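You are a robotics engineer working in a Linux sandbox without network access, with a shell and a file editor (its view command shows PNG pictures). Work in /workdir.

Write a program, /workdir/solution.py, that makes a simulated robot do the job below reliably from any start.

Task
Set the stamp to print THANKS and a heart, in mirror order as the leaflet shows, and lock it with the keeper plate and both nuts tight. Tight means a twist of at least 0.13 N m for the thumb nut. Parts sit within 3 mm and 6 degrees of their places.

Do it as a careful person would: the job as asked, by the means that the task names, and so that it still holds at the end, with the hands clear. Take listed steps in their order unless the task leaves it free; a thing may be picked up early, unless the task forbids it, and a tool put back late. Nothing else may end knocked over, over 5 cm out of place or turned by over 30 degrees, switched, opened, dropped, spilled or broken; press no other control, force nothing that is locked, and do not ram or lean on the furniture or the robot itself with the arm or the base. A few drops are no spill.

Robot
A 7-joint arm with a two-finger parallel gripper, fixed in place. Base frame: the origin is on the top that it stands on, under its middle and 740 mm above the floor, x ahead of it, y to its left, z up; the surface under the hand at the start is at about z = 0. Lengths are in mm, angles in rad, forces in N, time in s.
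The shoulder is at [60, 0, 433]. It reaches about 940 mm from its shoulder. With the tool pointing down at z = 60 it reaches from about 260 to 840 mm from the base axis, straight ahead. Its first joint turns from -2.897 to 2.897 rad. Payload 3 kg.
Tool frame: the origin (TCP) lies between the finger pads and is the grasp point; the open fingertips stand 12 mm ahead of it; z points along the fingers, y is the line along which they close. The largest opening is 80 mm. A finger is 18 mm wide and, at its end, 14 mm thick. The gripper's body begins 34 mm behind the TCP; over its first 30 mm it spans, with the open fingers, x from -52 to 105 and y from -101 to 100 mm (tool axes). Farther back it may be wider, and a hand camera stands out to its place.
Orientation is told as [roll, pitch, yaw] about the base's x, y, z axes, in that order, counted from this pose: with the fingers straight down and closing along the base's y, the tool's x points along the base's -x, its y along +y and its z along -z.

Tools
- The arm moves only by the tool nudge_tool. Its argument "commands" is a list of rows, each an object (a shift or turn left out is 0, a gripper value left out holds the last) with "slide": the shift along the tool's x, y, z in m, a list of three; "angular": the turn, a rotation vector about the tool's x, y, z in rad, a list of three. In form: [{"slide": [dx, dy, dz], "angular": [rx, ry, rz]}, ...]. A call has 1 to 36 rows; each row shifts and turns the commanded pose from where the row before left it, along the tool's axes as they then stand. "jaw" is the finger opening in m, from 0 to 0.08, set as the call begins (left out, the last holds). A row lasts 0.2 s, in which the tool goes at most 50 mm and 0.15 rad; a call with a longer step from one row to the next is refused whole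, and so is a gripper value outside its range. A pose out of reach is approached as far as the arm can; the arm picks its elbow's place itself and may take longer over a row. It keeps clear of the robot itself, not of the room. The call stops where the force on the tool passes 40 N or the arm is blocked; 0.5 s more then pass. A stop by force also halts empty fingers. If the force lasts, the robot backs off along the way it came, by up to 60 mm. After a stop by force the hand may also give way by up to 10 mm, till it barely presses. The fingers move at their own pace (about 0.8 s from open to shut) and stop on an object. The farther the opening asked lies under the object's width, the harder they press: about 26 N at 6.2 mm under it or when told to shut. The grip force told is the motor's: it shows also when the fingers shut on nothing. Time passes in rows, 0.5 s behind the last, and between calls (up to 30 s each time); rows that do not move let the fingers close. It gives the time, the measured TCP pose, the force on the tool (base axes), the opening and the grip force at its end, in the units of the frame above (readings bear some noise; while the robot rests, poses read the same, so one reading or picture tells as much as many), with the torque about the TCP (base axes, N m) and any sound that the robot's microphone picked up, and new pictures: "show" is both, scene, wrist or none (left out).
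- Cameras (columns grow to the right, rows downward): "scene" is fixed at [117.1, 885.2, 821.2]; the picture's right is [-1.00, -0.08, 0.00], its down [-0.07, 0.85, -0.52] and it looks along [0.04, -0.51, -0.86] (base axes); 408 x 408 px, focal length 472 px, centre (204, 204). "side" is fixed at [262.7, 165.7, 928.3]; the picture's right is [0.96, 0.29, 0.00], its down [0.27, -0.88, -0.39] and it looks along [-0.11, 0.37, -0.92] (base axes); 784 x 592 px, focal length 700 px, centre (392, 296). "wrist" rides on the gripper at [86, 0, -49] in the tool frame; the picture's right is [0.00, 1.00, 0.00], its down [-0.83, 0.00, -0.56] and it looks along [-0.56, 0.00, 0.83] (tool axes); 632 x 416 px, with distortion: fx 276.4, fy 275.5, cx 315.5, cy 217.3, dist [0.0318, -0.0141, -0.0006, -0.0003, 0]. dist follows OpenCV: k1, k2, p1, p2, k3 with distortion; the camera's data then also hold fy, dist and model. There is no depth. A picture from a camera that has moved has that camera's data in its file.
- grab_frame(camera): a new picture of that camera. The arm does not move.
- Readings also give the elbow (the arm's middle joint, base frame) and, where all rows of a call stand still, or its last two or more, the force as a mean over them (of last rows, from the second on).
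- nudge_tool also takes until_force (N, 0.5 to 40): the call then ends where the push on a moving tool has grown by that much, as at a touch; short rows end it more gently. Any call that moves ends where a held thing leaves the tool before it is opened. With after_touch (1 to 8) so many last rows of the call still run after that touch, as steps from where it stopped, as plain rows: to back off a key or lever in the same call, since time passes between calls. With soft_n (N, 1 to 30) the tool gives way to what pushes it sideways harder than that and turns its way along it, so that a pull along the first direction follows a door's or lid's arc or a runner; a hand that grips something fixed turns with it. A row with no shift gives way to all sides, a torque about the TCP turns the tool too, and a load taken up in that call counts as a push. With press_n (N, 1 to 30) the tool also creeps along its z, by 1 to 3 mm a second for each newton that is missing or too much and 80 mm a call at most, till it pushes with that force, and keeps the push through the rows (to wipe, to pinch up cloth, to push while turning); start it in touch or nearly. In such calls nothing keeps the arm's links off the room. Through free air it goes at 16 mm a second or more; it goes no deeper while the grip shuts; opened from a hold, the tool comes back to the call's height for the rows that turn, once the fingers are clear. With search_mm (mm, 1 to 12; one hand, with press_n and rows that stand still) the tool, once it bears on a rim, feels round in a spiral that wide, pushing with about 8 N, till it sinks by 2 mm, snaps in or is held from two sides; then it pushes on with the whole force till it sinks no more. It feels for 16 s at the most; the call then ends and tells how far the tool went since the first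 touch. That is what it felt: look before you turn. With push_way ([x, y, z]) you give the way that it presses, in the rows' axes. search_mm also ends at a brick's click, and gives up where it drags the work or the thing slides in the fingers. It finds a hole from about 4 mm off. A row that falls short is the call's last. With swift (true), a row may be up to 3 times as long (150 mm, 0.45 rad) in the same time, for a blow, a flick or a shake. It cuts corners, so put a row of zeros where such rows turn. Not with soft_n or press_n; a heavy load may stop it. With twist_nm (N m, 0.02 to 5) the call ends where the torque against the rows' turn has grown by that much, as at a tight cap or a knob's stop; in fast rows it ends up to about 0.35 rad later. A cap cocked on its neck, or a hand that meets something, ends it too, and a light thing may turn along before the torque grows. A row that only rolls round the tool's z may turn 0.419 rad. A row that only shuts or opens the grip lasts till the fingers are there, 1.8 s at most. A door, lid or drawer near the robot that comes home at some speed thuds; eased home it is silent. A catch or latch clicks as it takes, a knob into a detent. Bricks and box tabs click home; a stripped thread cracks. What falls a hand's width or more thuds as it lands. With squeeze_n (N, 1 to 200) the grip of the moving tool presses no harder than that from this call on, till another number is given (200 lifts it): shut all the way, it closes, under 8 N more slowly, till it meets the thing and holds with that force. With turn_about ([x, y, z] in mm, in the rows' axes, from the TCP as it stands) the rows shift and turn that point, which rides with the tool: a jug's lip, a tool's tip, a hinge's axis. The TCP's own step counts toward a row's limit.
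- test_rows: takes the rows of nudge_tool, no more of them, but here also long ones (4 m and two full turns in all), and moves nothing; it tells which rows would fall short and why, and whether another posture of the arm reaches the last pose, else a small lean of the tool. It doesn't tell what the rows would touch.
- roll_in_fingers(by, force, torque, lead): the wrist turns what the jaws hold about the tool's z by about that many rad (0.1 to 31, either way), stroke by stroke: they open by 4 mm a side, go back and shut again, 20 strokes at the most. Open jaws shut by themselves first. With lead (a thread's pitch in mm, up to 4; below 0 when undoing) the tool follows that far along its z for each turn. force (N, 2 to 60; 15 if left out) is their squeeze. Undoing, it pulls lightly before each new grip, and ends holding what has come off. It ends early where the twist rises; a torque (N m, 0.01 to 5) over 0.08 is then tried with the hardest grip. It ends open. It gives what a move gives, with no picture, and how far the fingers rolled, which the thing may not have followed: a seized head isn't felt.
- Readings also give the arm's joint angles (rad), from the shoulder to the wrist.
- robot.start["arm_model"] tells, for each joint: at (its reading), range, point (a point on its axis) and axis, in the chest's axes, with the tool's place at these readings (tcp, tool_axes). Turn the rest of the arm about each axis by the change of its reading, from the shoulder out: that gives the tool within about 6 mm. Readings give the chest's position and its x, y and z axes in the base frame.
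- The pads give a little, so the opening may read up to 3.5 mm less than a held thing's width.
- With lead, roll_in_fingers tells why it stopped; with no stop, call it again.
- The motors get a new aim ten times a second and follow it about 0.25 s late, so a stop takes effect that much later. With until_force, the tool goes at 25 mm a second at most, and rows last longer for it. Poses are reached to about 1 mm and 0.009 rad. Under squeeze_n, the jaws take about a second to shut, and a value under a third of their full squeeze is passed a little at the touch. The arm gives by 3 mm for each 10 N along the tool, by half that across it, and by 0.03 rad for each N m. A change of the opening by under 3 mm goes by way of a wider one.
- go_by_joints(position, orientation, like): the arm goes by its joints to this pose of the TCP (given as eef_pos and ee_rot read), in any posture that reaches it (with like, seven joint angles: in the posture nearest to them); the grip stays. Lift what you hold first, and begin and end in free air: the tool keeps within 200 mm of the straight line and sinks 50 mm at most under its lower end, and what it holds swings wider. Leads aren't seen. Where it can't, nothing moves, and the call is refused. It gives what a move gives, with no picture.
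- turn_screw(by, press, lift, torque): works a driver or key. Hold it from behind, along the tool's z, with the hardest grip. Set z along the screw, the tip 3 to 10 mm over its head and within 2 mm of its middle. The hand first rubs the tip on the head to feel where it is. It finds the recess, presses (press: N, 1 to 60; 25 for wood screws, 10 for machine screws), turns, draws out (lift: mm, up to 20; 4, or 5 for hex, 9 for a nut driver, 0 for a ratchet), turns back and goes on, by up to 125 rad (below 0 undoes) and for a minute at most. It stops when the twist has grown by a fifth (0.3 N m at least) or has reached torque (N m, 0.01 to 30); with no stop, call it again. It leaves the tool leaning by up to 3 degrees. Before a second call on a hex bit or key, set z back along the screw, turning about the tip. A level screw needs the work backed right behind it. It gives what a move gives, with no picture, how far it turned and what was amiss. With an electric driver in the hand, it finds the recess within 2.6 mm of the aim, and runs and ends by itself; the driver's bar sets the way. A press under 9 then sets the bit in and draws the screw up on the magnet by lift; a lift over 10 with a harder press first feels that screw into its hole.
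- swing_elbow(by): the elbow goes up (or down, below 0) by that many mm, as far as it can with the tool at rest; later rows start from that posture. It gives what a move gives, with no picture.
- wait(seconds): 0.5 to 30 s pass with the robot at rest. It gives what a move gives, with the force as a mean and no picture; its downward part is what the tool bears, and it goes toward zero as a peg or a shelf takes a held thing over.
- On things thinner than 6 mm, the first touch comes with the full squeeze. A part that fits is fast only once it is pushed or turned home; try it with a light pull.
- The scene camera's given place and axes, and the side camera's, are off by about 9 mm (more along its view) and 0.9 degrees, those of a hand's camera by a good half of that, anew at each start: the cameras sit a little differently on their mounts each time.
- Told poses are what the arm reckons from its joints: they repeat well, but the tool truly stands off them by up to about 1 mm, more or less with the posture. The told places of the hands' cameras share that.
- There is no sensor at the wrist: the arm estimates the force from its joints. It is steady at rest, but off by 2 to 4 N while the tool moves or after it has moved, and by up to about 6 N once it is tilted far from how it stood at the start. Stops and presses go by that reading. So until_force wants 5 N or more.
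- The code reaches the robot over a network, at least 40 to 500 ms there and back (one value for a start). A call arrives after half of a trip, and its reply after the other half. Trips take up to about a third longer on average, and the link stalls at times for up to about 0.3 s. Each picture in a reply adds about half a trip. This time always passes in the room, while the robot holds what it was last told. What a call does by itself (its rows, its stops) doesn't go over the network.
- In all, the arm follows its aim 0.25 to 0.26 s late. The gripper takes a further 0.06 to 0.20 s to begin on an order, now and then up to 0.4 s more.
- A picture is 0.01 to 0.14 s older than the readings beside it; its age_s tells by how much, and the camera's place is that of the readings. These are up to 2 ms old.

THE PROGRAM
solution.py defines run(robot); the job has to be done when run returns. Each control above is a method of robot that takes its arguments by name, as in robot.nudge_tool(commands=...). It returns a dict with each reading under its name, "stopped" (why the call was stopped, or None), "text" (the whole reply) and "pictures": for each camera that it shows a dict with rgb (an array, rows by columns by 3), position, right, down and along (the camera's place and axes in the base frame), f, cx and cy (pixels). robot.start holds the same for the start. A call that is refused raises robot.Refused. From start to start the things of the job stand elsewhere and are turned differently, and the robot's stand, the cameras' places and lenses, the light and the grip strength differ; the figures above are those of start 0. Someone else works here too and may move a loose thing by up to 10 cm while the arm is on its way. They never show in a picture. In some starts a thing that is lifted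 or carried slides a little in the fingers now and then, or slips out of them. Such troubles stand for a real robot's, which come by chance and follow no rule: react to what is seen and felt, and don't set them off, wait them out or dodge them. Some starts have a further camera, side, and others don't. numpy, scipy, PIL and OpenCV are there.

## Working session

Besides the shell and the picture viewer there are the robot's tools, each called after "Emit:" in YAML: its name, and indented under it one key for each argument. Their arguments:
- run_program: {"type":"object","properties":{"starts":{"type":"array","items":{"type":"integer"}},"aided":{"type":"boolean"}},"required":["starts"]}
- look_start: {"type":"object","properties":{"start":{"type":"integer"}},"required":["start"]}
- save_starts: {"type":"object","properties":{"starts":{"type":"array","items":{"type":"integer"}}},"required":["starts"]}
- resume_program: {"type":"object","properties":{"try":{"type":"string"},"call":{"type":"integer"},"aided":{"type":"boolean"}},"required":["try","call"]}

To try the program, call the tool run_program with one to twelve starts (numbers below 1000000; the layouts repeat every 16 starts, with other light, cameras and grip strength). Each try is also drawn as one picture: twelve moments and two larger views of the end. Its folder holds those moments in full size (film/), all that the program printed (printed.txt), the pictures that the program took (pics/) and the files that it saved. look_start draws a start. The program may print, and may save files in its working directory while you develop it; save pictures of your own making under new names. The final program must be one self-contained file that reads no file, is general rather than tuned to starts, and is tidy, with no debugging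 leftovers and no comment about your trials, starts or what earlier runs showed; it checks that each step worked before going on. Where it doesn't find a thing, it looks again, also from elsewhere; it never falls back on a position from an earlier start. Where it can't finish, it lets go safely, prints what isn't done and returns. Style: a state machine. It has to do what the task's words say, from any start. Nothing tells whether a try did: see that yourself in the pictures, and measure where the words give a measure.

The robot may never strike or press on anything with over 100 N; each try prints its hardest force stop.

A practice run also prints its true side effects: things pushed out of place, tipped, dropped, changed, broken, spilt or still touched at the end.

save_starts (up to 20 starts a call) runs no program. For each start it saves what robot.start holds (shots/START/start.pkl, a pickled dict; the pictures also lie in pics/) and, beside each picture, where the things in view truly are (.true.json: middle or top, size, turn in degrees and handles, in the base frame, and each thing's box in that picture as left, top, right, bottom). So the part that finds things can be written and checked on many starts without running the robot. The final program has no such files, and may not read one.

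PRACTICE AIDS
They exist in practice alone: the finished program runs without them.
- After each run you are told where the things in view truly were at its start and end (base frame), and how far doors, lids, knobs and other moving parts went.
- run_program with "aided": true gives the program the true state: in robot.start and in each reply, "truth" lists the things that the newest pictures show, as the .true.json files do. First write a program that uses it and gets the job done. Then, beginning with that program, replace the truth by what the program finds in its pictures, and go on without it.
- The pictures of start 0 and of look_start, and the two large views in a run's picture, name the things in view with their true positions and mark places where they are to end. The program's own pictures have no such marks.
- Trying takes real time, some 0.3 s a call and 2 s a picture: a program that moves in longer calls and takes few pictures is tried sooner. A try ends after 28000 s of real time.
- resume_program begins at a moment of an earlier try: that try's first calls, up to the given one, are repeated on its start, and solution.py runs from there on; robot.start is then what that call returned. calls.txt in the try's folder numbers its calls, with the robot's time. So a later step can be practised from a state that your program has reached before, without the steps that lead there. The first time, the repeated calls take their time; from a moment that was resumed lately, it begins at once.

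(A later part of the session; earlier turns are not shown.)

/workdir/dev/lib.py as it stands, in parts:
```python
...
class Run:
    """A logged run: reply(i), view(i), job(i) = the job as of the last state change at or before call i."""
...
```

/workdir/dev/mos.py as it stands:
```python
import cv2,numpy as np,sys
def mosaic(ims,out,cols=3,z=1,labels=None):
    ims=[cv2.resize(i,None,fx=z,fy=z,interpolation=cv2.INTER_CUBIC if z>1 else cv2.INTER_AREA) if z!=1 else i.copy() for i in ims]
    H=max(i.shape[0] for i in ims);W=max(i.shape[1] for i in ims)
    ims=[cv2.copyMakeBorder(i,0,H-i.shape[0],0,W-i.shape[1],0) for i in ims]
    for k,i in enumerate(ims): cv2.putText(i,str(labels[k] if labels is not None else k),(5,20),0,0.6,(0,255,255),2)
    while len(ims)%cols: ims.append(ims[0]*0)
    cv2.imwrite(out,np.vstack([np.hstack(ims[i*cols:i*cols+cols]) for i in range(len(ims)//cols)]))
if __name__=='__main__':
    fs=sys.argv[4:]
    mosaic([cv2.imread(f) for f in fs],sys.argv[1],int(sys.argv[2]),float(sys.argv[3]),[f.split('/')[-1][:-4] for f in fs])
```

```bash
cd /workdir; sed -n 481,950p dev/src/p4.py
```

```text
                odds = 300 * (1 - thing.scores.get(self.wanted, 0.6)) + 900 * was_there
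                spots.append((odds + norm(thing.place - centre) / 2, thing.middle, 180))
        grid, room = self.bare
        for point in Grid(centre, 520, 260).points(self.room.table):
            if grid.read(room, point + Grid((0, 0), 90, 30).points(0)).max() > 20:
                spots.append((450 + norm(point - centre) / 2, point, 400))
        for _, point, away in sorted(spots, key=lambda spot: spot[0]):
            if not any(norm(point - old) < 22 and away == old_away for old, old_away in self.searched):
                self.spot = point, away
                return State.EXAMINE
        return State.GIVE_UP

    def examine(self):
        """Looks at a spot; if a lump lies there, from three sides, to see if it is the wanted part."""
        (point, away), self.spot = self.spot, None
        self.searched.append((point, away))
        views, lumpy = [], False
        while len(views) < 3 and (not views or lumpy or self.failed_grips):
            view = self.look_at(point, away, unlike=views) or self.look_at(point, away + 70, unlike=views)
            if view is None:
                break
            views.append(view)
            if self.wanted == 'plate':
                return self.begin_step() if self.find_plate(view) and self.plate_is_set(view) else State.APPROACH
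            self.note(view)
            if away > 200:
                return State.APPROACH
            near = [lump.middle for lump in self.lumps if norm((lump.place - point)[:2]) < 32]
            lumpy = bool(near or (lumpy and self.failed_grips))
            point = min(near, key=lambda middle: norm(middle - point), default=point)
        if lumpy:
            self.searched.append((point, away))
            self.make_out(views, point)
        return State.APPROACH

    def make_out(self, views, point):
        """Tries whether the lump at a point is the wanted part, in any pose."""
        self.loose = [thing for thing in self.loose if norm((thing.middle - point)[:2]) > 17]
        others = solids_of(t for t in self.fixtures() + self.built_things() if t.name in ('frame', 'plate'))
        seen, match = find_pose(views, self.wanted, point, self.warm_solids(), others + self.room.screens)
        part = Thing(self.wanted, seen.pose, {self.wanted: match}, norm(views[0].eye - point), measured=True)
        height = part.middle[2] - self.room.table
        dbg('   pose', part.middle, np.degrees(tilt_of(part.pose)), height, match, seen.support)
        if match > 0.62 and seen.support > 0.55 and 2 < height < 45:
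            part.pose = settled(part, self.room.table)
            self.loose.append(part)
            self.lumps = [lump for lump in self.lumps if norm((lump.middle - part.middle)[:2]) > 25]

    def find_plate(self, view):
        """Looks for the plate all over a view, at the heights that it could lie at."""
        fits = []
        for level in (REST_TOP, 0, BLOCK_TOP):
            score, pose = find_outline(view, 'plate', self.room.table + level, view.ground(500), 220, self.room.screens)
            fits.append(fit([view], Thing('plate', pose), (5, 5, 10, 0.1, 0.1, 0.1), self.room.screens, reach=12))
            dbg('   plate?', score, twist_of(fits[-1].pose), fits[-1].support)
        best = max(fits, key=lambda seen: seen.support)
        self.plate.measured = best.support > 0.6
        if self.plate.measured:
            self.plate.pose = settled(Thing('plate', best.pose), self.room.table)
        return self.plate.measured

    def plate_is_set(self, view):
        """Counts the plate as built if a view shows it in its place."""
        self.built['plate'] = self.place_of('plate')
        if norm(self.plate.place - self.frame.place) > 25 or self.verify(view, ['plate']):
            del self.built['plate']
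        return 'plate' in self.built

    # -- states: picking up -------------------------------------------------------------------

    def stances_at_place(self, name, held):
        """The stances that bring a part, held in this way, to its place; the handiest first."""
        turns = {'nut': np.arange(12) * np.pi / 6, 'plate': (0, np.pi)}.get(name, (0,))
        options = []
        for turn in turns:
            stance = stance_of(self.frame.pose @ self.place_of(name) @ upright(0, 0, 0, turn) @ inv(held))
            slack = self.room.slack(stance, self.front(35))
            if slack > LEAST_SLACK / 2:
                swing = abs(stance[5] - self.arm.stance[5]) + 0.7 * abs(stance[5] - azimuth(stance) - 0.8)
                options.append((swing - min(slack, 0), stance))
        return [stance for _, stance in sorted(options, key=lambda option: option[0])]

    def clearance(self, stance, points, but=None):
        """How near points of the hand come to things on the table, on their last bit of way down."""
        points = np.vstack([apply(pose_of(backed(stance, by)), points) for by in (0, 14)])
        points = points[points[:, 2] < self.room.table + 60]
        return distance(points, self.obstacles(but)).min()

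    def grip_options(self, part, only_direct=False):
        """The grips that have room, best first; last of all those that use up the safety margin."""
        options, hands, tight = [], {}, []
        for grip in grips_for(part, (0,) if only_direct else (0, 0.25, -0.25, 0.5, *PITCH_RANGE)):
            if grip.direct or not only_direct:
                stance = grip.stance
                failures = sum(norm((stance - old) * (1, 1, 1, 40, 40, 40)) < 11 for old in self.failed_grips)
                options.append((grip.cost + 6 * failures + 0.3 * abs(stance[5] - self.arm.stance[5]), grip, stance))
        for cost, grip, stance in sorted(options, key=lambda option: option[0]):
            if grip.opening not in hands:
                hands[grip.opening] = self.front(grip.opening), np.vstack([self.front(grip.opening, 5), HAND])
            coarse, fine = hands[grip.opening]
            slack = self.room.slack(stance, coarse)
            if slack < LEAST_SLACK or (grip.direct and not self.stances_at_place(part.name, inv(grip.hold))):
                continue
            slack = min(slack, self.room.slack(backed(stance, HOVER), coarse))
            if slack < 0:
                tight.append((cost - slack, grip, fine))
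            elif self.clearance(stance, fine, part) > 1.5:
                yield grip
        for _, grip, fine in sorted(tight, key=lambda option: option[0]) * (not only_direct):
            if self.clearance(grip.stance, fine, part) > 1.5:
                yield grip

    def candidate(self):
        """The loose part that is most likely the wanted one. A lost nut is looked for at once."""
        if self.wanted == 'plate':
            return self.plate if self.plate.measured or self.last_seen is None else None
        named = [thing for thing in self.loose if thing.name == self.wanted]
        if self.stud == STUD_X and self.searched and len(named) < 2:
            return None
        near = apply(self.frame.pose, self.place_of(self.wanted)[:3, 3]) if self.last_seen is None else self.last_seen
        return min(named, key=lambda t: norm(t.place - near) / 300 - t.scores[t.name] - t.measured, default=None)

    def approach(self):
        """Hovers over the wanted part, ready to grip, and looks whether it is still there."""
        part = self.candidate()
        if part is None:
            return State.SEARCH
        self.last_seen = part.middle
        for grip in itertools.islice(self.grip_options(part), 40):
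            way = self.way_to(backed(grip.stance, HOVER), [grip.stance], max(grip.opening, self.arm.opening))
            if way is not None:
                break
        else:
            raise Setback('no grip has room')
        dbg('   grip', grip.stance, grip.direct, grip.width, grip.opening, grip.cost, len(way), self.room.slack(grip.stance, self.front()))
        self.failed_grips.append(grip.stance)
        view = self.follow(way, look=True, jaw=grip.opening / 1000)
        self.failed_grips.pop()
        if part is self.plate:
            if not self.measure(view, part):
                return State.SEARCH
        else:
            measured = self.note(view)
            if part in self.loose and part not in measured:
                self.loose.remove(part)
            named = [thing for thing in measured if thing.name == self.wanted]
            if not named:
                return State.APPROACH
            part = min(named, key=lambda thing: norm(thing.middle - self.last_seen))
        fine = np.vstack([self.front(grip.opening, 5), HAND])
        for pose in equal_poses(part):
            moved, now = twist_of(inv(grip.pose) @ pose), replace(grip, pose=pose)
            if norm(moved[:3]) < 10 and norm(moved[3:]) < 0.2 and self.clearance(now.stance, fine, part) > 0.8 \
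                    and self.room.slack(now.stance, self.front()) > min(self.room.slack(grip.stance, self.front()), 0) - 4:
                part.pose, self.part, self.plan = pose, part, now
                return State.GRIP
        return State.APPROACH

    def grip(self):
        """Goes down round the part, shuts the fingers and checks that it is between them."""
        grip, part, stance = self.plan, self.part, self.plan.stance
        self.failed_grips.append(stance)
        self.spot, part.measured = (part.middle, 180), False
        if part in self.loose:
            self.loose.remove(part)
        self.arm.settle(backed(stance, 26), 1.0)
        if self.arm.feel(26 * pose_of(stance)[:3, 2], 7) and norm((self.arm.stance - stance)[:3]) > 2.5:
            raise Setback('the fingers met something on the way down')
        self.arm.settle(stance, 0.8)
        self.arm.jaws(0, squeeze_n=FULL_GRIP)
        dbg('   shut', self.arm.stance - stance, self.arm.opening, self.arm.reply['grip_force'])
        if abs(self.arm.opening - grip.width) > (10 if any(grip.skew) else 1.6):
            raise Setback(f'the fingers shut to {self.arm.opening} mm')
        self.failed_grips, self.spot, self.attempts = [], None, 0
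        self.held = inv(grip.hold)
        self.held[[0, 2], 3] += (inv(self.arm.pose) @ pose_of(stance))[[0, 2], 3]
        if not grip.direct:
            return State.PUT_ASIDE
        return {'plate': State.SET_PLATE, 'nut': State.SET_NUT}.get(part.name, State.SET_BLOCK)

    def check_load(self, view):
        """Measures how the part sits in the fingers, where it may have slid or tipped."""
        pivot = np.array([0, 0, 5.0])
        shifts = sorted(itertools.product((0, -3, 3, -6, 6), (0, 3, -3, 6, 9, 12), (0, -0.15, 0.15, -0.35, 0.35)),
                        key=lambda shift: norm(np.array(shift) * (1, 0.6, 20)))
        best = None
        for dx, dz, tip in shifts:
            guess = view.tool @ rigid(pivot + (dx, 0, dz), tip * Y) @ rigid(-pivot) @ self.held
            seen = fit([view], Thing(self.part.name, guess), (3, 0.3, 3, 0.005, 0.1, 0.005), reach=5)
            best = seen if best is None or seen.support > best.support else best
            if best.support > 0.72:
                break
        dbg('   load', twist_of(inv(view.tool @ self.held) @ best.pose) * (1, 1, 1, 57, 57, 57), best.support, self.arm.opening)
        if best.support < 0.55:
            raise Setback('the part is not in the fingers as it was')
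        sight = (view.eye - best.pose[:3, 3]) / norm(view.eye - best.pose[:3, 3])
        nearer = (best.pose - view.tool @ self.held)[:3, 3] @ sight
        self.held = inv(view.tool) @ rigid(-nearer * sight * (abs(nearer) < 1.5)) @ best.pose
        slid = twist_of(self.plan.hold @ self.held)
        if norm(slid[:3]) > 7 or norm(slid[3:]) > 0.17:
            raise Setback('the part has slid too far in the fingers')

    def release(self, opening):
        self.arm.jaws(opening)
        self.part.pose, self.held = self.arm.pose @ self.held, None

    def free_places(self):
        """Spots of bare table near the frame, the handiest first."""
        grid, room = self.bare
        points = grid.points(self.room.table)[(room > 30).ravel()][::7]
        radius = norm((points - SHOULDER)[:, :2], axis=1)
        spare = distance(points + 5 * Z, self.obstacles())
        cost = 0.6 * norm(points - self.frame.place, axis=1) + 0.6 * norm(points - self.arm.stance[:3], axis=1) \
            - 3 * np.minimum(spare, 80) - np.minimum(distance(points + 60 * Z, self.room.solids), 150)
        usable = (radius > 360) & (radius < 680) & (spare > 42)
        return points[usable][np.argsort(cost[usable])]

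    def aside_stances(self):
        """Stances that set the held part on bare table, as upright as the hand can tilt it, and
        such that it can be gripped for its place from there."""
        pitch, tilt = righting(self.held)
        grid, room = self.bare
        front = self.front(self.arm.opening + 18, 8)
        points = np.vstack([front, HAND])
        for point, turn in itertools.product(self.free_places()[:400:8], (0, 0.6, -0.6, 1.3, -1.3, 2.2, -2.2)):
            yaw = self.arm.stance[5] + turn + azimuth(point) - azimuth(self.arm.stance)
            stance = np.r_[point, 0, pitch, yaw]
            heights = apply(pose_of(stance), points)[:, 2] - self.room.table
            stance = raised(stance, max(-heights[:len(front)].min(), 4.5 - heights[len(front):].min()))
            low = apply(pose_of(stance), points)
            if grid.read(room, low[low[:, 2] < self.room.table + 26]).min() < 6 \
                    or self.room.slack(stance, front) < 0 or self.clearance(stance, points) < 6:
                continue
            stood = Thing(self.part.name, stood_up(pose_of(stance) @ self.held, self.room.table))
            held, self.held = self.held, None
            handy = tilt > 0.75 or any(self.grip_options(stood, only_direct=True))
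            self.held = held
            if handy:
                yield stance

    def put_aside(self):
        """Sets the held part down on a free spot, to grip it anew."""
        for stance in itertools.islice(self.aside_stances(), 12):
            way = self.way_to(raised(stance, 45), [stance])
            if way is not None:
                break
        else:
            raise Setback('no free spot')
        dbg('   aside', stance, np.degrees(righting(self.held)[1]))
        self.follow([*way, raised(stance, 14)])
        spare = apply(pose_of(stance), HAND)[:, 2].min() - self.room.table - 3
        self.arm.feel((0, 0, -14 - min(spare, 8)), 5)
        self.release(self.arm.opening + 18)
        self.lose(self.part.middle)
        view = self.draw_back(55, look=True)
        if self.part is not self.plate:
            self.note(view)
        return State.APPROACH

    # -- states: building ---------------------------------------------------------------------

    def lower(self, lookout, entry, depth):
        """Measures the load and the frame from an offset to the load's place, goes to the entry
        offset and lowers it to a touch. Returns whether it got within a depth of its place."""
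        name = self.part.name

        def stance_at(offset):
            pose = self.frame.pose @ self.place_of(name) @ upright(*offset, turn)
            return stance_of(pose @ inv(self.held), stance[5])

        for stance in self.stances_at_place(name, self.held)[:4]:
            turn = yaw_of(inv(self.frame.pose) @ pose_of(stance) @ self.held)
            way = self.way_to(stance_at(lookout), [stance_at((*entry[:2], lookout[2])), stance])
            if way is not None:
                break
        else:
            raise Setback('no way for the hand to the frame')
        view = self.follow(way, look=True)
        self.check_load(view)
        if not self.refit_frame(view):
            self.locate_frame()
            return False
        entry = np.add(entry, (*AIMS[self.attempts], 0))
        self.follow([stance_at((*entry[:2], max(lookout[2] - 8, entry[2])))])
        self.arm.settle(stance_at(entry))
        self.arm.feel((0, 0, -entry[2] - 3), 6)
        off = twist_of(inv(self.frame.pose @ self.place_of(name)) @ self.arm.pose @ self.held)
        dbg('   down', off * (1, 1, 1, 57, 57, 57), self.arm.reply['ft_force'], self.arm.reply['stopped'] is not None)
        if off[2] < depth:
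            return True
        self.arm.move([stance_at(entry)], SLOW)
        self.attempts += 1
        if self.attempts == len(AIMS):
            raise Setback('the part does not go down into its place')
        return False

    def set_block(self):
        """Lowers the block into the pocket beside the row, slides it up and checks the row."""
        name, index = self.part.name, GLYPHS.index(self.part.name)
        gap, clear = (0, 28) if name == GLYPHS[-1] else (ENTRY_GAP, 9)
        if gap and index:
            gap += max(self.place_of(GLYPHS[index - 1])[0, 3] - self.built[GLYPHS[index - 1]][0, 3], 0)
        if not self.lower((-gap, 0, 38), (-gap, 0, clear), 2):
            return State.SET_BLOCK
        if gap:
            home = (self.frame.pose @ self.place_of(name) - self.arm.pose @ self.held)[:2, 3] + self.arm.stance[:2]
            self.arm.move([np.r_[home, self.arm.stance[2] + 0.7, self.arm.aim[3:]]], SLOW)
            self.arm.settle(np.r_[home, self.arm.aim[2:]])
        self.release(33)
        self.built[name] = self.place_of(name)
        wrong = self.verify(self.draw_back(60, look=True), list(self.built))
        if not wrong:
            return self.begin_step()
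        self.lose(apply(self.frame.pose, self.built[wrong[0]][:3, 3]))
        for key in wrong:
            del self.built[key]
        return State.CHOOSE

    def set_plate(self):
        """Lowers the plate over the blocks and the studs, and checks that it lies flat."""
        if not self.lower((0, -60, 38), (0, 0, 22), 2):
            return State.SET_PLATE
        self.release(56)
        self.lose(self.plate.place)
        return self.begin_step() if self.plate_is_set(self.draw_back(90, look=True)) else State.SEARCH

    def set_nut(self):
        """Sets the nut on the tip of its stud."""
        if not self.lower((0, 0, 22), (0, 0, 6.5), 1.7):
            return State.SET_NUT
        self.release(NUT_OPENING)
        self.built[self.stud] = self.place_of('nut')
        return State.RUN_DOWN

    def at_nut(self, yaw, lower=0.0):
        height = max(self.built[self.stud][2, 3] - lower, NUT_SEAT)
        return np.r_[apply(self.frame.pose, (self.stud, 0, height + NUT_HOLD)), 0, 0, yaw]

    def swing(self):
        """The lowest and the highest yaw between which the hand turns freely round the nut."""
        yaws = azimuth(self.at_nut(0)) + np.arange(-1.4, 2.85, 0.1)
        slacks = np.array([self.room.slack(self.at_nut(yaw), self.front()) for yaw in yaws])
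        for floor in (0, LEAST_SLACK / 2):
            free = slacks > floor
            runs = np.split(np.arange(len(yaws)), np.nonzero(np.diff(free))[0] + 1)
            widest = max(runs, key=lambda run: free[run].sum())
            if free[widest].sum() >= 15:
                return yaws[widest[0]], yaws[widest[-1]]
        raise Setback('no room to turn the nut')

    def open_round_nut(self, yaw):
        """Brings the open fingers round the nut on its stud, and measures how far down it is."""
        if norm(self.arm.stance[:3] - self.at_nut(yaw)[:3]) > 14:
            if not self.refit_frame(self.go(raised(self.at_nut(yaw), 30), look=True, jaw=NUT_OPENING / 1000)):
                self.locate_frame()
                raise Setback('the frame has moved')
            self.arm.settle(raised(self.at_nut(yaw), 14))
            if self.arm.feel((0, 0, -14), 7):
                raise Setback('the fingers met something on the way down')
        self.arm.settle(self.at_nut(self.arm.aim[5]), 1.2)
        view = self.arm.move([np.r_[self.arm.aim[:5], yaw]], look=True, turn=0.4)
        if not self.refit_frame(view):
            self.locate_frame()
            raise Setback('the frame has moved')
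        nut = Thing('nut', self.frame.pose @ self.built[self.stud])
        seen = fit([view], nut, (0.3, 0.3, 3, 0.01, 0.01, 0.01), reach=5)
        dbg('   nut', apply(inv(self.frame.pose), seen.pose[:3, 3]), seen.support)
        if seen.support < 0.6:
            self.lose(nut.place)
            del self.built[self.stud]
            raise Setback('the nut is not on the stud')
        self.built[self.stud] = rigid((self.stud, 0, seen.pose[2, 3] - self.frame.place[2]))
        self.arm.settle(self.at_nut(yaw))

    def run_down(self):
        """Spins the nut down its stud by one stroke, in a grip that slips once it is seated."""
        low, high = self.swing()
        self.open_round_nut(high)
        travel = THREAD_PITCH * (high - low) / (2 * np.pi)
        self.arm.jaws(0, squeeze_n=LIGHT_GRIP)
        self.arm.move([self.arm.aim + self.at_nut(low, travel + 0.3) - self.at_nut(high)], turn=0.3)
        self.arm.jaws(NUT_OPENING)
        self.effort -= travel < 0.4
        seated = self.built[self.stud][2, 3] - travel < NUT_SEAT - 0.15
        return State.TIGHTEN if seated else State.RUN_DOWN

    def twist_on(self, look=False):
        """Turns the hand a little clockwise and returns the twist that it then bears."""
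        self.arm.nudge([self.arm.aim - (0, 0, 0, 0, 0, 0.1)], show='wrist' if look else 'none')
        return self.arm.reply['wrist_torque'][2]

    def tighten(self):
        """Twists the nut until the fingers slip round it. Each time its knurl bites, it wedges them
        apart; the twist is greatest there, so there it is measured and there the fingers let go."""
        low, high = self.swing()
        self.open_round_nut(high)
        idle = np.mean([self.twist_on() for _ in range(6)])
        self.open_round_nut(high)
        self.arm.jaws(0, squeeze_n=TWIST_GRIP)
        frame_yaw, widths, biting = yaw_of(self.frame.pose), [self.arm.opening], False
        for count in range(int((high - low) / 0.1)):
            twist = self.twist_on(look=count % 4 == 3) - idle
            if count % 4 == 3:
                self.refit_frame(View(self.camera, self.arm.reply))
            widths.append(self.arm.opening)
            biting = widths[-1] > widths[-2] + 0.2 and widths[-2] < min(widths[-5:]) + 0.2 and count > 1
            self.bites += [twist] * biting
            enough = len(self.bites) >= 3 and np.mean(self.bites) > TIGHT + 0.03
            if abs(wrap(yaw_of(self.frame.pose) - frame_yaw)) > 0.06 \
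                    or (biting and (enough or self.arm.aim[5] < low + 0.95)):
                break
        self.arm.jaws(NUT_OPENING)
        dbg('   twist', idle, np.array(self.bites), np.array(widths), self.arm.reply['grip_force'])
        self.effort += 4
        if not biting or len(self.bites) < 3:
            return State.TIGHTEN if self.bites else State.RUN_DOWN
        if np.mean(self.bites) < TIGHT and len(self.bites) < 12:
            return State.TIGHTEN
        self.twists[self.stud] = np.mean(self.bites)
        self.draw_back(50)
        return self.begin_step()

    def inspect(self):
        """Takes the hand away and looks the finished stamp over."""
        wrong = self.verify(self.locate_frame(), list(self.built))
        for key in wrong:
            print(f'Not done: {name_of(key)} does not seem to be in its place.')
        for key, twist in self.twists.items():
            print(f'Twist on {name_of(key)}: about {twist:.2f} N m' + ' - it may not be tight' * int(twist < TIGHT))
        if not wrong:
            print('The stamp is set and locked.')
        return State.END

    # -- states: when things go wrong ---------------------------------------------------------

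    def recover(self):
        """Finds out whether the part is still in the fingers, and gets the hand clear."""
        if self.bare is None:
            return State.SURVEY
        if self.held is not None:
            self.lose((self.arm.pose @ self.held)[:3, 3])
            self.arm.jaws(0)
            if self.arm.opening < 4:
                dbg('   DROPPED', self.arm.pose @ self.held[:, 3])
                self.held, self.spot = None, (self.last_seen, 245)
        elif self.arm.stance[2] < self.room.table + 70:
            self.arm.jaws(self.arm.opening + 10)
        back = backed(self.arm.aim, 20)
        self.arm.nudge(spread([self.arm.aim, back, self.room.lifted(back, self.front())], CARRYING, 1), rests=1)
        if self.held is not None:
            return State.PUT_ASIDE
        return State.CHOOSE if self.spot is None else State.EXAMINE

    def give_up(self):
        """Sets down what the hand holds, takes it away and says what is not done."""
        print('Not done:', ', '.join(map(name_of, self.steps_left())) or 'the last check')
        for _ in range(8):
            if self.held is None or self.arm.feel((0, 0, -60), 5):
                break
        self.arm.jaws(self.arm.opening + 10)
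        self.draw_back(60)
        return State.END


def name_of(key):
    return {STUD_X: 'the first nut', -STUD_X: 'the second nut', 'plate': 'the plate'}.get(key, f'the {key} block')


def run(robot):
    Job(robot).run()
```

```bash
cd /workdir; cat dev/hook.py dev/mk.sh dev/calls.py dev/lib.py dev/sum.sh; grep -n -B12 -A6 'SETBACK' runs/019_start2/dbg.txt | cut -c1-220
```

```text
# ---- development hook ----
import pickle as _pickle, time as _time, traceback as _tb, os as _os, json as _json, io as _io
class _Logged:
    def __init__(s, robot):
        s._r = robot; s.Refused = robot.Refused; s.start = robot.start; s.log = []; s.base = 0; s._add('start', {}, robot.start)
    def _add(s, name, kw, reply):
        r = dict(reply)
        if r.get('pictures'):
            r['pictures'] = {c: {**p, 'rgb': cv2.imencode('.png', p['rgb'])[1]} for c, p in r['pictures'].items() if c == 'wrist'}
        s.log.append((name, kw, r))
    def __getattr__(s, name):
        f = getattr(s._r, name)
        def call(**kw):
            try: reply = f(**kw)
            except s.Refused as e:
                s.log.append((name, kw, str(e))); raise
            s._add(name, kw, reply); return reply
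        return call
_LOG = _JOB = None
_SNAPS = []
def _plain(x):
    if isinstance(x, (Thing, Grip)): return {'__c': type(x).__name__, 'id': id(x), 'd': _plain(vars(x))}
    if isinstance(x, Grid): return {'__c': 'Grid', 'id': id(x), 'd': dict(vars(x))}
    if isinstance(x, dict): return {k: _plain(v) for k, v in x.items()}
    if isinstance(x, (list, tuple)): return type(x)(_plain(v) for v in x)
    if isinstance(x, np.ndarray): return x.copy() if x.size < 1000 else x
    if isinstance(x, set): return set(x)
    return x
def _revive(x, seen):
    if isinstance(x, dict) and '__c' in x:
        if x['id'] not in seen:
            o = seen[x['id']] = object.__new__(globals()[x['__c']]); o.__dict__.update(_revive(x['d'], seen))
        return seen[x['id']]
    if isinstance(x, dict) and type(x) is dict: return {k: _revive(v, seen) for k, v in x.items()}
    if isinstance(x, (list, tuple)): return type(x)(_revive(v, seen) for v in x)
    return x
def _snapshot(job, state):
    return dict(call=_LOG.base + len(_LOG.log) - 1, state=state, aim=job.arm.aim.copy(), skeleton=vars(job.arm.skeleton), camera=_plain(vars(job.camera)), room=_plain(vars(job.room)),
                job=_plain({k: v for k, v in vars(job).items() if k not in ('robot', 'arm', 'room', 'camera', 'pairs')}))
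def _restore(job, snap):
    seen = {}
    vars(job.camera).update(snap['camera']); vars(job.room).update(_revive(snap['room'], seen)); vars(job).update(_revive(snap['job'], seen))
    vars(job.arm.skeleton).update(snap.get('skeleton', {}))
    if snap['aim'] is not None: job.arm.aim = snap['aim']
def dbg(*a):
    if _LOG is None: print(*[np.round(x, 2) if isinstance(x, (np.ndarray, float, np.floating)) else x for x in a]); return
    if a[0] == 'STATE': _SNAPS.append(_snapshot(_JOB, a[1]))
    with open('dbg.txt', 'a') as f:
        print(f'[{_LOG.base + len(_LOG.log)-1}]', *[np.round(x, 2) if isinstance(x, (np.ndarray, float, np.floating)) else x for x in a], file=f)
RESUME = None
#RESUME#
def run(robot):
    global _LOG, _JOB
    np.set_printoptions(precision=2, suppress=True, linewidth=200)
    _LOG = _Logged(robot)
    try:
        if RESUME is None:
            _JOB = Job(_LOG); _JOB.run()
        else:
            import base64, zlib
            snap = _pickle.loads(zlib.decompress(base64.b64decode(RESUME)))
            _LOG.base = snap['call']
            Camera.__init__ = Skeleton.__init__ = lambda s, reading: None
            _JOB = Job(_LOG); _restore(_JOB, snap)
            vars(_JOB.camera)['maps'] = cv2.initUndistortRectifyMap(_JOB.camera.lens, np.array([0.0318, -0.0141, -0.0006, -0.0003, 0]), None, _JOB.camera.lens, _JOB.camera.size, cv2.CV_32FC1)
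            if 'experiment' in globals(): experiment(_JOB)
            else: _JOB.run(State[snap['state']])
    except Exception: dbg(_tb.format_exc()); raise
    finally:
        _pickle.dump(_LOG.log, open('log.pkl', 'wb')); _pickle.dump(_SNAPS, open('snaps.pkl', 'wb'))
#!/bin/bash
# mk.sh: dev build; mk.sh final: no debug lines; mk.sh resume RUN CALL [experiment.py]: dev build that starts from a snapshot
cd /workdir
if [ "$1" = final ]; then cat dev/src/p?.py | grep -v '^\s*dbg(' > solution.py
else cat dev/src/p?.py dev/hook.py > solution.py; fi
if [ "$1" = resume ]; then python3 - "$2" "$3" "$4" <<'PY'
import sys,glob,pickle,zlib,base64
d=glob.glob(f'/workdir/runs/{sys.argv[1]}*')[0]
snap=[s for s in pickle.load(open(d+'/snaps.pkl','rb')) if s['call']<=int(sys.argv[2])][-1]
if snap['call']!=int(sys.argv[2]): snap['call']=int(sys.argv[2]); snap['aim']=None
snap['camera'].pop('maps',None)
s=open('/workdir/solution.py').read().replace('#RESUME#','RESUME = '+repr(base64.b64encode(zlib.compress(pickle.dumps(snap)))))
if sys.argv[3]: s+='\n'+open(sys.argv[3]).read()
open('/workdir/solution.py','w').write(s); print('resume',d,snap['call'],snap['state'])
PY
fi
python3 -m py_compile solution.py && wc -l solution.py
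from lib import *
R=Run(sys.argv[1])
for k in range(int(sys.argv[2]),int(sys.argv[3])+1):
    n,kw,r=R.log[k-R.base]
    if isinstance(r,str): print(k,n,'REFUSED',r[:200]); continue
    if n=='test_rows': print(k,n,len(kw['commands']),{a:str(b)[:260] for a,b in r.items() if a not in('text','stopped','pictures','clock') and ('fall' in a or 'post' in a)})
    else: print(k,n,len(kw.get('commands',[])),r['eef_pos'],r['ee_rot'],r['joint angles'],r['elbow'],r['ft_force'],(r['stopped'] or '')[:50],[str(r[a])[:150] for a in r if 'reach' in a])
import sys,pickle,json,time,glob,numpy as np,cv2
sys.path.insert(0,'/workdir/dev')
from mos import mosaic
src=''.join(open(f).read() for f in sorted(glob.glob('/workdir/dev/src/p?.py')))+open('/workdir/dev/hook.py').read()
open('/workdir/dev/main.py','w').write(src)
import main
from main import *
np.set_printoptions(precision=2,suppress=True,linewidth=170)
def truth(s,extra=()):
    T={}
    for c in ['scene','wrist','side']:
        for t in json.load(open(f'/workdir/shots/{s%16}/pics/000_{c}.true.json'))['things']: T[(t['name'],tuple(t['centre']))]=t
    for r in extra:
        for t in r.get('truth',[]): T[(t['name'],tuple(t['centre']))]=t
    return list(T.values())
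SHORT={'stamp frame':'frame','keeper plate':'plate','thumb nut':'nut','heart block':'heart',**{f'letter {c.lower()} block':c for c in 'THANKS'}}
def bgr(view,z=1):
    im=np.clip(view.rgb[...,::-1],0,255).astype(np.uint8)
    return cv2.resize(im,None,fx=z,fy=z,interpolation=cv2.INTER_CUBIC) if z!=1 else im.copy()
def dots(im,uv,z=1,col=(0,0,255),r=1):
    for u in uv:
        if np.abs(u).max()<5000: cv2.circle(im,tuple(((u+.5)*z-.5).round().astype(int).tolist()),r,col,-1)
def overlay(im,view,thing,z=1,solids=(),col=(0,0,255),r=1):
    sh,pose=thing.shape,thing.pose
    eye=apply(inv(pose),view.eye); p,a,f,s=sh.edges.transpose(1,0,2); e=eye-p; e/=norm(e,axis=1)[:,None]
    k=((f*e).sum(1)>.01)&((s*e).sum(1)>.01)&~hidden(p,eye,[solid(np.eye(4),c) for c in sh.opaque],-.3)
    P=apply(pose,p[k]); dots(im,view.project(P[view.sees(P,solids)]),z,col,r)
def decode(r):
    if isinstance(r,str) or not r.get('pictures'): return r
    return {**r,'pictures':{c:{**p,'rgb':cv2.imdecode(p['rgb'],1)} for c,p in r['pictures'].items()}}
class Run:
    """A logged run: reply(i), view(i), job(i) = the job as of the last state change at or before call i."""
    def __init__(s,tag):
        s.dir=glob.glob(f'/workdir/runs/{tag}*')[0]; s.log=pickle.load(open(s.dir+'/log.pkl','rb'))
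        s.snaps=pickle.load(open(s.dir+'/snaps.pkl','rb')); s.base=s.snaps[0]['call'] if s.snaps else 0
    def reply(s,i): return decode(s.log[i-s.base][2])
    def shots(s): return [i+s.base for i,l in enumerate(s.log) if not isinstance(l[2],str) and l[2].get('pictures')]
    def job(s,i):
        snap=[x for x in s.snaps if x['call']<=i][-1]
        class R: start=s.reply(s.shots()[0]); Refused=ZeroDivisionError
        if 'arm_model' not in R.start: R.start={**R.start,**{k:pickle.load(open('/workdir/shots/0/start.pkl','rb'))[k] for k in('arm_model','chest position')}}
        j=Job(R); main._restore(j,snap)
        o=j.room.outline
        if o is not None and o.ndim==3: j.room.outline=np.insert(ConvexHull(o[:,0]).equations,2,0,axis=1)
        if 'eef_pos' in s.reply(i): j.arm.read(s.reply(i))
        return j
    def view(s,i,job=None): return View((job or s.job(i)).camera,s.reply(i))
#!/bin/bash
# summary of a batch of runs
for d in $(ls -d /workdir/runs/$1* | sort -V); do echo "== $(basename $d) $(grep STATE $d/dbg.txt | tail -1)"; grep "SETBACK\|DROPPED\|Error\|STATE SEARCH" $d/dbg.txt | cut -c1-${3:-110} | head -${2:-6}; done
301-[435] STATE RUN_DOWN nut 658.8
302-[438]    refit frame [-0.27 -0.02 -0.01  0.   -0.    0.13] 1.0
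303-[438]    nut [-100.19    0.12   20.71] 0.98
304-[444] STATE RUN_DOWN nut 673.0
305-[448]    refit frame [-0.36  0.16  0.01 -0.    0.   -0.17] 1.0
306-[448]    nut [-100.14    0.05   20.23] 0.98
307-[455] STATE RUN_DOWN nut 689.0
308-[459]    refit frame [-0.06 -0.11  0.   -0.    0.    0.06] 1.0
309-[459]    nut [-100.11    0.08   19.49] 0.94
310-[466] STATE TIGHTEN nut 705.4
311-[470]    refit frame [-0.    0.25  0.01 -0.    0.   -0.19] 1.0
312-[470]    nut [-100.15    0.1    19.18] 0.92
313:[471] SETBACK stopped in row 2: the force on the tool passed its limit at 40 N (the readings are from after the stop); the commanded pose is now the measured one
314-[471] STATE RECOVER nut 712.4
315-[473] STATE CHOOSE nut 714.5
316-[473] STATE RUN_DOWN nut 714.5
317-[475]    refit frame [ 0.04 -0.25 -0.    0.   -0.   -0.09] 1.0
318-[483]    refit frame [-0.37 -0.01  0.01 -0.    0.    0.02] 1.0
319-[483]    nut [-100.14    0.06   19.23] 0.96
```

```bash
cd /workdir; cat dev/src/p1.py
```

```text
"""Set a stamp to print THANKS and a heart, and lock it with its keeper plate and thumb nuts.

Lengths are in mm, angles in rad. A *pose* is a 4 x 4 rigid transform. A *stance* is a tool pose
written as [x, y, z, roll, pitch, yaw], with the yaw unwrapped into the range of the last joint.
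"""
import itertools
from dataclasses import dataclass, field, replace
from enum import Enum, auto

import cv2
import numpy as np
from numpy.linalg import inv, norm
from scipy.optimize import least_squares
from scipy.spatial import ConvexHull
from scipy.spatial.transform import Rotation

# ---------------------------------------------------------------------------------------------
# Geometry
# ---------------------------------------------------------------------------------------------

X, Y, Z = np.eye(3)
FINGERS_DOWN = np.diag([-1.0, 1.0, -1.0])
FLIP = np.diag([-1.0, -1.0, 1.0, 1.0])                # half a turn about z


def rigid(shift=(0, 0, 0), turn=(0, 0, 0)):
    pose = np.eye(4)
    pose[:3, :3] = cv2.Rodrigues(np.array(turn, float))[0]
    pose[:3, 3] = shift
    return pose


def upright(x, y, z, yaw):
    return rigid((x, y, z), yaw * Z)


def twist_of(pose):
    """The shift and the rotation vector of a pose, as six numbers."""
    return np.r_[pose[:3, 3], Rotation.from_matrix(pose[:3, :3]).as_rotvec()]


def yaw_of(pose):
    return np.arctan2(pose[1, 0], pose[0, 0])


def tilt_of(pose):
    return np.arccos(np.clip(pose[2, 2], -1, 1))


def apply(pose, points):
    return np.asarray(points) @ pose[:3, :3].T + pose[:3, 3]


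def wrap(angle):
    return (angle + np.pi) % (2 * np.pi) - np.pi


def heading(yaw):
    return np.array([np.cos(yaw), np.sin(yaw), 0.0])


def pose_of(stance):
    pose = rigid(stance[:3])
    pose[:3, :3] = Rotation.from_euler('xyz', stance[3:]).as_matrix() @ FINGERS_DOWN
    return pose


def box(xs, ys, zs):
    """A box as its lowest and its highest corner."""
    return np.sort(np.array([xs, ys, zs], float), axis=1).T


def slab(half_x, half_y, z0, z1, x=0.0, y=0.0):
    return box((x - half_x, x + half_x), (y - half_y, y + half_y), (z0, z1))


def box_points(corners, spacing):
    """Points along the twelve edges of a box."""
    ticks = [np.linspace(a, b, int(np.ceil((b - a) / spacing)) + 1) for a, b in corners.T]
    grid = np.stack(np.meshgrid(*ticks), -1).reshape(-1, 3)
    return grid[((grid == corners[0]) | (grid == corners[1])).sum(1) >= 2]


def solid(pose, corners):
    """A posed box as a convex solid: one row (normal, offset) for each face."""
    faces = np.r_[np.c_[np.eye(3), -corners[1]], np.c_[-np.eye(3), corners[0]]]
    return faces @ inv(pose)


def distance(points, solids):
    """For each point, a lower bound on its distance from the solids; negative inside one."""
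    if not len(solids):
        return np.full(len(points), np.inf)
    faces = np.asarray(solids)
    return (faces[..., :3] @ points.T + faces[..., 3:]).max(1).min(0)


def hidden(points, eye, solids, grow=0.0):
    """Which points have a solid between them and the eye."""
    out = np.zeros(len(points), bool)
    for faces in solids:
        at_eye = (faces[:, :3] @ eye + faces[:, 3] - grow)[:, None]
        slope = faces[:, :3] @ (points - eye).T
        cross = -at_eye / np.where(np.abs(slope) < 1e-9, 1e-9, slope)
        enter = np.where(slope <= -1e-9, cross, 0).max(0, initial=0)
        leave = np.where(slope > -1e-9, cross, 1).min(0, initial=1)
        out |= enter < leave
    return out


# ---------------------------------------------------------------------------------------------
# The parts. Each has its origin in the middle of its underside.
# ---------------------------------------------------------------------------------------------

FRAME_TOP, POCKET_FLOOR, POCKET_END, POCKET_SIDE = 14.0, 8.0, 64.4, 15.6
STUD_X, STUD_TOP = 100.0, 28.5
PLATE_THICK, REST_TOP = 5.0, 12.0
BLOCK_LONG, BLOCK_FACE, BLOCK_TOP, GLYPH_LEVEL = 18.0, 23.4, 25.0, 24.0
NUT_HIGH = 11.0
LEAFLET_WIDTH, LEAFLET_LEAN = 420.0, np.radians(30)

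STROKES = {
    'T': [[(-5.7, 7.2), (5.7, 7.2)], [(0, 7.2), (0, -7.2)]],
    'H': [[(-5.4, -7.2), (-5.4, 7.2)], [(5.4, -7.2), (5.4, 7.2)], [(-5.4, 0), (5.4, 0)]],
    'A': [[(-5.4, -7.2), (0, 7.2), (5.4, -7.2)], [(-3.6, -3), (3.6, -3)]],
    'N': [[(-5.4, 7.2), (-5.4, -7.2), (5.4, 7.2), (5.4, -7.2)]],
    'K': [[(5.4, -7.2), (5.4, 7.2)], [(-5, 7.2), (5.4, -1.2)], [(1.5, 1.5), (-5.4, -7.2)]],
    'S': [[(-5.2, 5.2), (-2.5, 7.2), (2.5, 7.2), (5.3, 5), (5, 1.7), (-5, -1.7), (-5.3, -5),
           (-2.5, -7.2), (2.5, -7.2), (5.2, -5.2)]],
}
GLYPHS = (*STROKES, 'heart')          # in the order of setting, from the frame's +x end
SAME_UPSIDE_DOWN = ('H', 'N', 'S')
INK_SCALE, INK_MIDDLE = 10, 160       # pixels per mm, and the middle, of a drawn glyph


def draw_glyph(name):
    ink = np.zeros((2 * INK_MIDDLE + 1,) * 2, np.uint8)

    def pixels(points):
        return np.round(np.array(points) * INK_SCALE + INK_MIDDLE).astype(np.int32)

    if name == 'heart':
        for lobe in pixels([(-3.3, 2.8), (3.3, 2.8)]):
            cv2.circle(ink, lobe.tolist(), round(4.1 * INK_SCALE), 255, -1)
        cv2.fillConvexPoly(ink, pixels([(-6.4, 0.1), (0, 3), (6.4, 0.1), (0, -7.4)]), 255)
    else:
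        cv2.polylines(ink, [pixels(line) for line in STROKES[name]], False, 255, 3 * INK_SCALE)
    return ink


def edges(points, along, first, second):
    """Edge samples: point, direction, and two normals that must both face the camera."""
    return np.stack(np.broadcast_arrays(points, along, first, second), 1).astype(float)


def rectangle(half_x, half_y, z, spacing):
    """Points on a level rectangle, and the outward normal at each."""
    points, normals = [], []
    for out, reach, span in ((X, half_x, half_y), (Y, half_y, half_x)):
        count = int(np.ceil(2 * span / spacing))
        ticks = np.linspace(-span + 1.5, span - 1.5, count)[:, None] * np.cross(Z, out)
        for side in (1, -1):
            points.append(side * reach * out + ticks + z * Z)
            normals.append(np.tile(side * out, (count, 1)))
    return np.vstack(points), np.vstack(normals)


def circle(radius, z, count, x=0.0):
    normals = np.array([heading(a) for a in np.arange(count) * 2 * np.pi / count])
    return radius * normals + (x, 0, z), normals


def step_edges(outline, drop, inward=False):
    """The rim of a wall that falls from an outline, and the wall's foot."""
    points, normals = outline
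    wall = -normals if inward else normals
    along = np.cross(Z, normals)
    return np.vstack([edges(points, along, Z, -wall), edges(points, along, Z, wall),
                      edges(points - drop * Z, along, wall, wall)])


def box_edges(corners, spacing):
    """The twelve edges of a box, each as a crease and as an outline seen from either face."""
    out = []
    for a, b in itertools.combinations(range(3), 2):
        c = 3 - a - b
        low, high = corners[:, c]
        ticks = np.linspace(low + 1.5, high - 1.5, int(np.ceil((high - low) / spacing)))
        for i, j in itertools.product((0, 1), repeat=2):
            points = np.zeros((len(ticks), 3))
            points[:, a], points[:, b], points[:, c] = corners[i, a], corners[j, b], ticks
            first, second = (2 * i - 1) * np.eye(3)[a], (2 * j - 1) * np.eye(3)[b]
            for s, t in ((1, -1), (-1, 1), (1, 1)):
                out.append(edges(points, np.eye(3)[c], s * first, t * second))
    return np.vstack(out)


@dataclass(eq=False)
class Shape:
    edges: np.ndarray
    boxes: list                        # the room that it takes
    opaque: list                       # boxes that hide its own edges
    hulls: tuple = ()                  # the corners of the convex pieces that make its silhouette
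    pinches: tuple = ()                # boxes that the pads can press on


def frame_shape():
    lines = [step_edges(rectangle(120, 34, FRAME_TOP, 6), FRAME_TOP),
             step_edges(rectangle(POCKET_END, POCKET_SIDE, FRAME_TOP, 5),
                        FRAME_TOP - POCKET_FLOOR, inward=True)]
    studs = [slab(3, 3, FRAME_TOP, STUD_TOP, x) for x in (STUD_X, -STUD_X)]
    return Shape(np.vstack(lines), [slab(120, 34, 0, FRAME_TOP), *studs], studs)


def plate_shape():
    lines = [step_edges(rectangle(116, 22, PLATE_THICK, 6), PLATE_THICK),
             step_edges(rectangle(64.7, 11.8, PLATE_THICK, 5), PLATE_THICK, inward=True)]
    for x in (STUD_X, -STUD_X):
        points, normals = circle(3.6, PLATE_THICK, 10, x)
        lines.append(edges(points, np.cross(Z, normals), Z, Z))
    bars = [slab(116, 5.1, 0, PLATE_THICK, y=y) for y in (16.9, -16.9)]
    ends = [slab(25.6, 22, 0, PLATE_THICK, x) for x in (90.4, -90.4)]
    return Shape(np.vstack(lines), bars + ends, bars + ends, pinches=[slab(116, 21.7, 0, PLATE_THICK)])


def block_shape(name):
    boxes = [slab(8.8, 10.85, 0.2, BLOCK_FACE - 0.15), slab(8.8, 14.85, 0.2, 5.8)]
    lines = np.vstack([box_edges(corners, 2.0) for corners in boxes])
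    points, along, first, second = lines.transpose(1, 0, 2)
    far_rim = (points[:, 2] > 23) & (second[:, 2] > 0) & ((first * points).sum(1) < 0)
    second[far_rim] -= first[far_rim]                # the glyph hides it at a low angle
    underside = (points[:, 2] < 0.3) & (along[:, 1] > 0)
    lines = [lines[(np.abs(points[:, 1]) > 11.5) | (points[:, 2] > 6.5) | underside]]
    for contour in cv2.findContours(draw_glyph(name), cv2.RETR_LIST, cv2.CHAIN_APPROX_NONE)[0]:
        ring = np.c_[(contour[:, 0] - INK_MIDDLE) / INK_SCALE, np.zeros(len(contour))]
        along = np.roll(ring, -6, 0) - np.roll(ring, 6, 0)
        ring, along = ring[::15], (along / norm(along, axis=1)[:, None])[::15]
        out = np.cross(Z, along)
        lines += [edges(ring + BLOCK_FACE * Z, along, Z, out), edges(ring + BLOCK_TOP * Z, along, Z, -out)]
    return Shape(np.vstack(lines), [slab(9, 11, 0, BLOCK_TOP), slab(9, 15, 0, 6)], boxes,
                 [box_points(corners, 999) for corners in boxes],
                 [slab(8.85, 14.85, 0.15, 5.8), slab(8.85, 10.85, 0.15, BLOCK_TOP - 0.15)])


def nut_shape():
    """Rings round the nut, each with the slopes (outward, upward) of the faces that meet there."""
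    rings = ((9.65, NUT_HIGH, (0, 1), (-1, -1)), (10.6, NUT_HIGH - 1, (1, 1), (-1, 0)),
             (10.6, 1, (1, 0), (-1, 1)), (9.65, 0, (1, -1), (0, 1)), (3.3, NUT_HIGH - 0.9, (-1, 1), (-1, 1)))
    lines = []
    for radius, z, *faces in rings:
        points, normals = circle(radius, z, round(3 * radius + 8))
        lines.append(edges(points, np.cross(Z, normals), *(out * normals + up * Z for out, up in faces)))
    return Shape(np.vstack(lines), [slab(11, 11, 0, NUT_HIGH)], [],
                 [np.vstack([circle(10.4, z, 16)[0] for z in (0.3, NUT_HIGH - 0.3)])],
                 [slab(10.2, 10.2, 0.15, NUT_HIGH - 0.15)])


def rest_shape():
    bars = [slab(84, 7, 0, REST_TOP), slab(7, 30, 0, REST_TOP, 78), slab(7, 30, 0, REST_TOP, -78)]
    return Shape(np.zeros((0, 4, 3)), bars, [])


SHAPES = {'frame': frame_shape(), 'plate': plate_shape(), 'rest': rest_shape(), 'nut': nut_shape(),
          'lump': Shape(np.zeros((0, 4, 3)), [slab(17, 17, 0, 30)], []),
          **{name: block_shape(name) for name in GLYPHS}}


@dataclass(eq=False)
class Thing:
    name: str
    pose: np.ndarray
    scores: dict = field(default_factory=dict)     # how much it looked like each kind of part
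    seen_from: float = np.inf                      # distance of the camera that gave the scores
    measured: bool = False                         # its model was fitted to a close view

    @property
    def shape(self):
        return SHAPES[self.name]

    @property
    def place(self):
        return self.pose[:3, 3]

    @property
    def middle(self):
        return apply(self.pose, (np.min(self.shape.boxes, (0, 1)) + np.max(self.shape.boxes, (0, 1))) / 2)

    @property
    def corners(self):
        return apply(self.pose, np.vstack([box_points(corners, 999) for corners in self.shape.pinches]))

    @property
    def solids(self):
        return [solid(self.pose, corners) for corners in self.shape.boxes]


def solids_of(things):
    return [faces for thing in things for faces in thing.solids]


def grown(solids, by):
    return [faces - (0, 0, 0, by) for faces in solids]


def equal_poses(thing):
    """The poses in which a part is the same as it is now, as far as gripping it goes."""
    count = 6 if thing.name == 'nut' else 1 + (thing.name in SAME_UPSIDE_DOWN)
    return [thing.pose @ rigid(turn=k * (np.pi / 6 if thing.name == 'nut' else np.pi) * Z) for k in range(count)]


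def leaflet_solid(pose, left, right):
    """A leaflet's stand. The pose lies on its bottom edge, with y pointing behind it."""
    faces = [(1, 0, 0, -right), (-1, 0, 0, left), (0, 1, 0, -198), (0, 0, 1, -268), (0, 0, -1, -50),
             (0, -np.cos(LEAFLET_LEAN), np.sin(LEAFLET_LEAN), 0)]
    return np.array(faces) @ inv(pose)


def finger_boxes(opening):
    """The two fingers in the tool frame: a pad, and a shank that flares toward the hand."""
    steps = ((9, 1.8, 14, -12, 12), (10, 4, 19, -12, 4), (10, 6, 28, -22, -6), (12, 12, 42, -36, -16))
    return [box((-x, x), (side * (opening / 2 + inner), side * (opening / 2 + outer)), (z0, z1))
            for side in (1, -1) for x, inner, outer, z0, z1 in steps]
```

```bash
cd /workdir/dev; python3 - <<'E'
from lib import *
for tag,k0 in (('019_start2',471),):
    R=Run(tag)
    for k in range(k0-6,k0+3):
        n,kw,r=R.log[k]
        print(k,n,{a:b for a,b in kw.items() if a!='commands'},[(np.round(np.array(c['slide'])*1000,2).tolist(),np.round(c.get('angular',[0]),3).tolist()) for c in kw.get('commands',[])][:3],len(kw.get('commands',[])))
        print('     ',r['eef_pos'],r['ee_rot'],r['ft_force'],r['wrist_torque'],r['grip_width'],r['grip_force'],r['joint angles'])
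E
cd ..; for s in 4 5 7; do grep -n -B4 'SETBACK.*40 N' runs/019_start$s/dbg.txt | cut -c1-120; done
```

```text
465 nudge_tool {} [([0.0, 0.0, 0.03], [0.0, 0.0, 0.28]), ([-0.0, 0.0, 0.03], [0.0, 0.0, 0.28]), ([-0.0, 0.0, 0.03], [0.0, 0.0, 0.28])] 16
      [92.2, 523.6, 34.4] [0.0, 0.0, 0.103] [0.7, 0.2, -0.5] [-0.15, -0.07, -0.18] 21.1 10.6 [1.641, 0.778, -0.087, 2.161, 0.297, 0.213, 1.185]
466 nudge_tool {'jaw': 0.029} [([0, 0, 0], [0])] 1
      [92.2, 523.6, 34.3] [0.0, 0.0, 0.105] [0.3, 0.1, -0.4] [-0.2, -0.05, -0.14] 29.1 0.0 [1.641, 0.78, -0.087, 2.161, 0.297, 0.213, 1.185]
467 nudge_tool {} [([0.04, -0.4, 3.72], [0.0, 0.0, 0.0]), ([0, 0, 0], [0])] 2
      [92.1, 523.7, 31.1] [0.0, 0.0, 0.105] [-0.7, -0.2, 0.8] [-0.2, -0.14, -0.16] 29.1 0.3 [1.641, 0.789, -0.086, 2.155, 0.298, 0.209, 1.183]
468 nudge_tool {} [([-0.0, 0.0, -2.49], [0.0, 0.0, 0.006]), ([0, 0, 0], [0])] 2
      [92.4, 523.7, 33.1] [0.0, 0.0, 0.105] [-0.3, 0.3, -0.5] [-0.12, -0.03, -0.13] 29.1 0.0 [1.641, 0.784, -0.086, 2.159, 0.297, 0.211, 1.183]
469 nudge_tool {} [([0.0, 0.0, -1.09], [0.0, 0.0, 0.006]), ([0, 0, 0], [0])] 2
      [92.4, 523.7, 33.9] [0.0, 0.0, 0.096] [0.4, 0.6, -0.8] [-0.16, 0.02, -0.12] 29.1 0.0 [1.642, 0.78, -0.087, 2.159, 0.3, 0.213, 1.19]
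470 nudge_tool {'show': 'wrist'} [([0.0, 0.0, 0.0], [0.0, 0.0, -0.384]), ([0.0, 0.0, 0.0], [0.0, 0.0, -0.384]), ([0.0, -0.0, 0.0], [0.0, 0.0, -0.384])] 12
      [92.1, 523.5, 33.9] [0.004, -0.002, -1.956] [-1.0, -1.6, 0.4] [0.2, -0.16, -0.08] 29.1 0.0 [0.888, 0.908, 0.501, 2.075, -1.072, 0.45, -2.086]
471 nudge_tool {} [([0.18, -0.56, 3.88], [0.0, 0.0, -0.0]), ([0, 0, 0], [0])] 2
      [91.8, 523.1, 31.1] [0.002, -0.001, -1.962] [-1.7, -1.5, 1.7] [0.15, -0.15, -0.06] 29.1 0.1 [0.892, 0.913, 0.496, 2.072, -1.075, 0.445, -2.079]
472 nudge_tool {'jaw': 0.0391} [([0, 0, 0], [0])] 1
      [91.8, 523.2, 31.1] [0.004, -0.002, -1.96] [-1.4, -1.8, 1.6] [0.19, -0.14, -0.04] 39.1 0.0 [0.892, 0.913, 0.496, 2.072, -1.075, 0.445, -2.079]
473 nudge_tool {} [([-0.0, 0.0, -20.0], [0.0, -0.0, 0.0]), ([-0.01, 0.01, -7.14], [0.0, -0.0, 0.0]), ([0, 0, 0], [0])] 3
      [92.0, 523.7, 58.3] [0.004, -0.002, -1.96] [-0.9, -0.7, 0.7] [0.03, -0.1, -0.09] 39.1 0.1 [0.853, 0.85, 0.545, 2.115, -1.031, 0.475, -2.108]
302-[423]    twist -0.12 [0.18 0.3 ] [20.9 20.4 19.7 19.7 19.7 19.7 19.9 20.4 20.9 21.  21.  20.7 20.3 19.7 19.9 20.4 20
303-[423] STATE TIGHTEN nut 660.3
304-[427]    refit frame [-0.06  0.51  0.   -0.   -0.   -0.27] 0.81
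305-[427]    nut [100.1   -0.21  19.13] 0.94
306:[428] SETBACK stopped in row 2: the force on the tool passed its limit at 40 N (the readings are from after the stop
--
368-[559]    nut [-100.21    0.26   19.39] 0.92
369-[566] STATE TIGHTEN nut 882.4
370-[570]    refit frame [ 0.14  0.36 -0.   -0.   -0.    0.35] 0.71
371-[570]    nut [-100.24    0.23   19.14] 0.9
372:[581] SETBACK stopped in row 2: the force on the tool passed its limit at 40 N (the readings are from after the stop
286-[298]    nut [100.05  -0.3   19.3 ] 0.96
287-[304] STATE TIGHTEN nut 468.7
288-[308]    refit frame [-0.28  0.19 -0.   -0.   -0.    0.05] 0.8
289-[308]    nut [100.06  -0.23  18.94] 0.96
290:[309] SETBACK stopped in row 2: the force on the tool passed its limit at 40 N (the readings are from after the stop
305-[329] STATE RUN_DOWN nut 599.4
306-[333]    refit frame [ 0.36 -0.06 -0.01  0.    0.   -0.1 ] 0.84
307-[333]    nut [99.91 -0.08 19.82] 0.9
308-[339] STATE RUN_DOWN nut 618.0
309:[340] SETBACK stopped in row 2: the force on the tool passed its limit at 40 N (the readings are from after the stop
```

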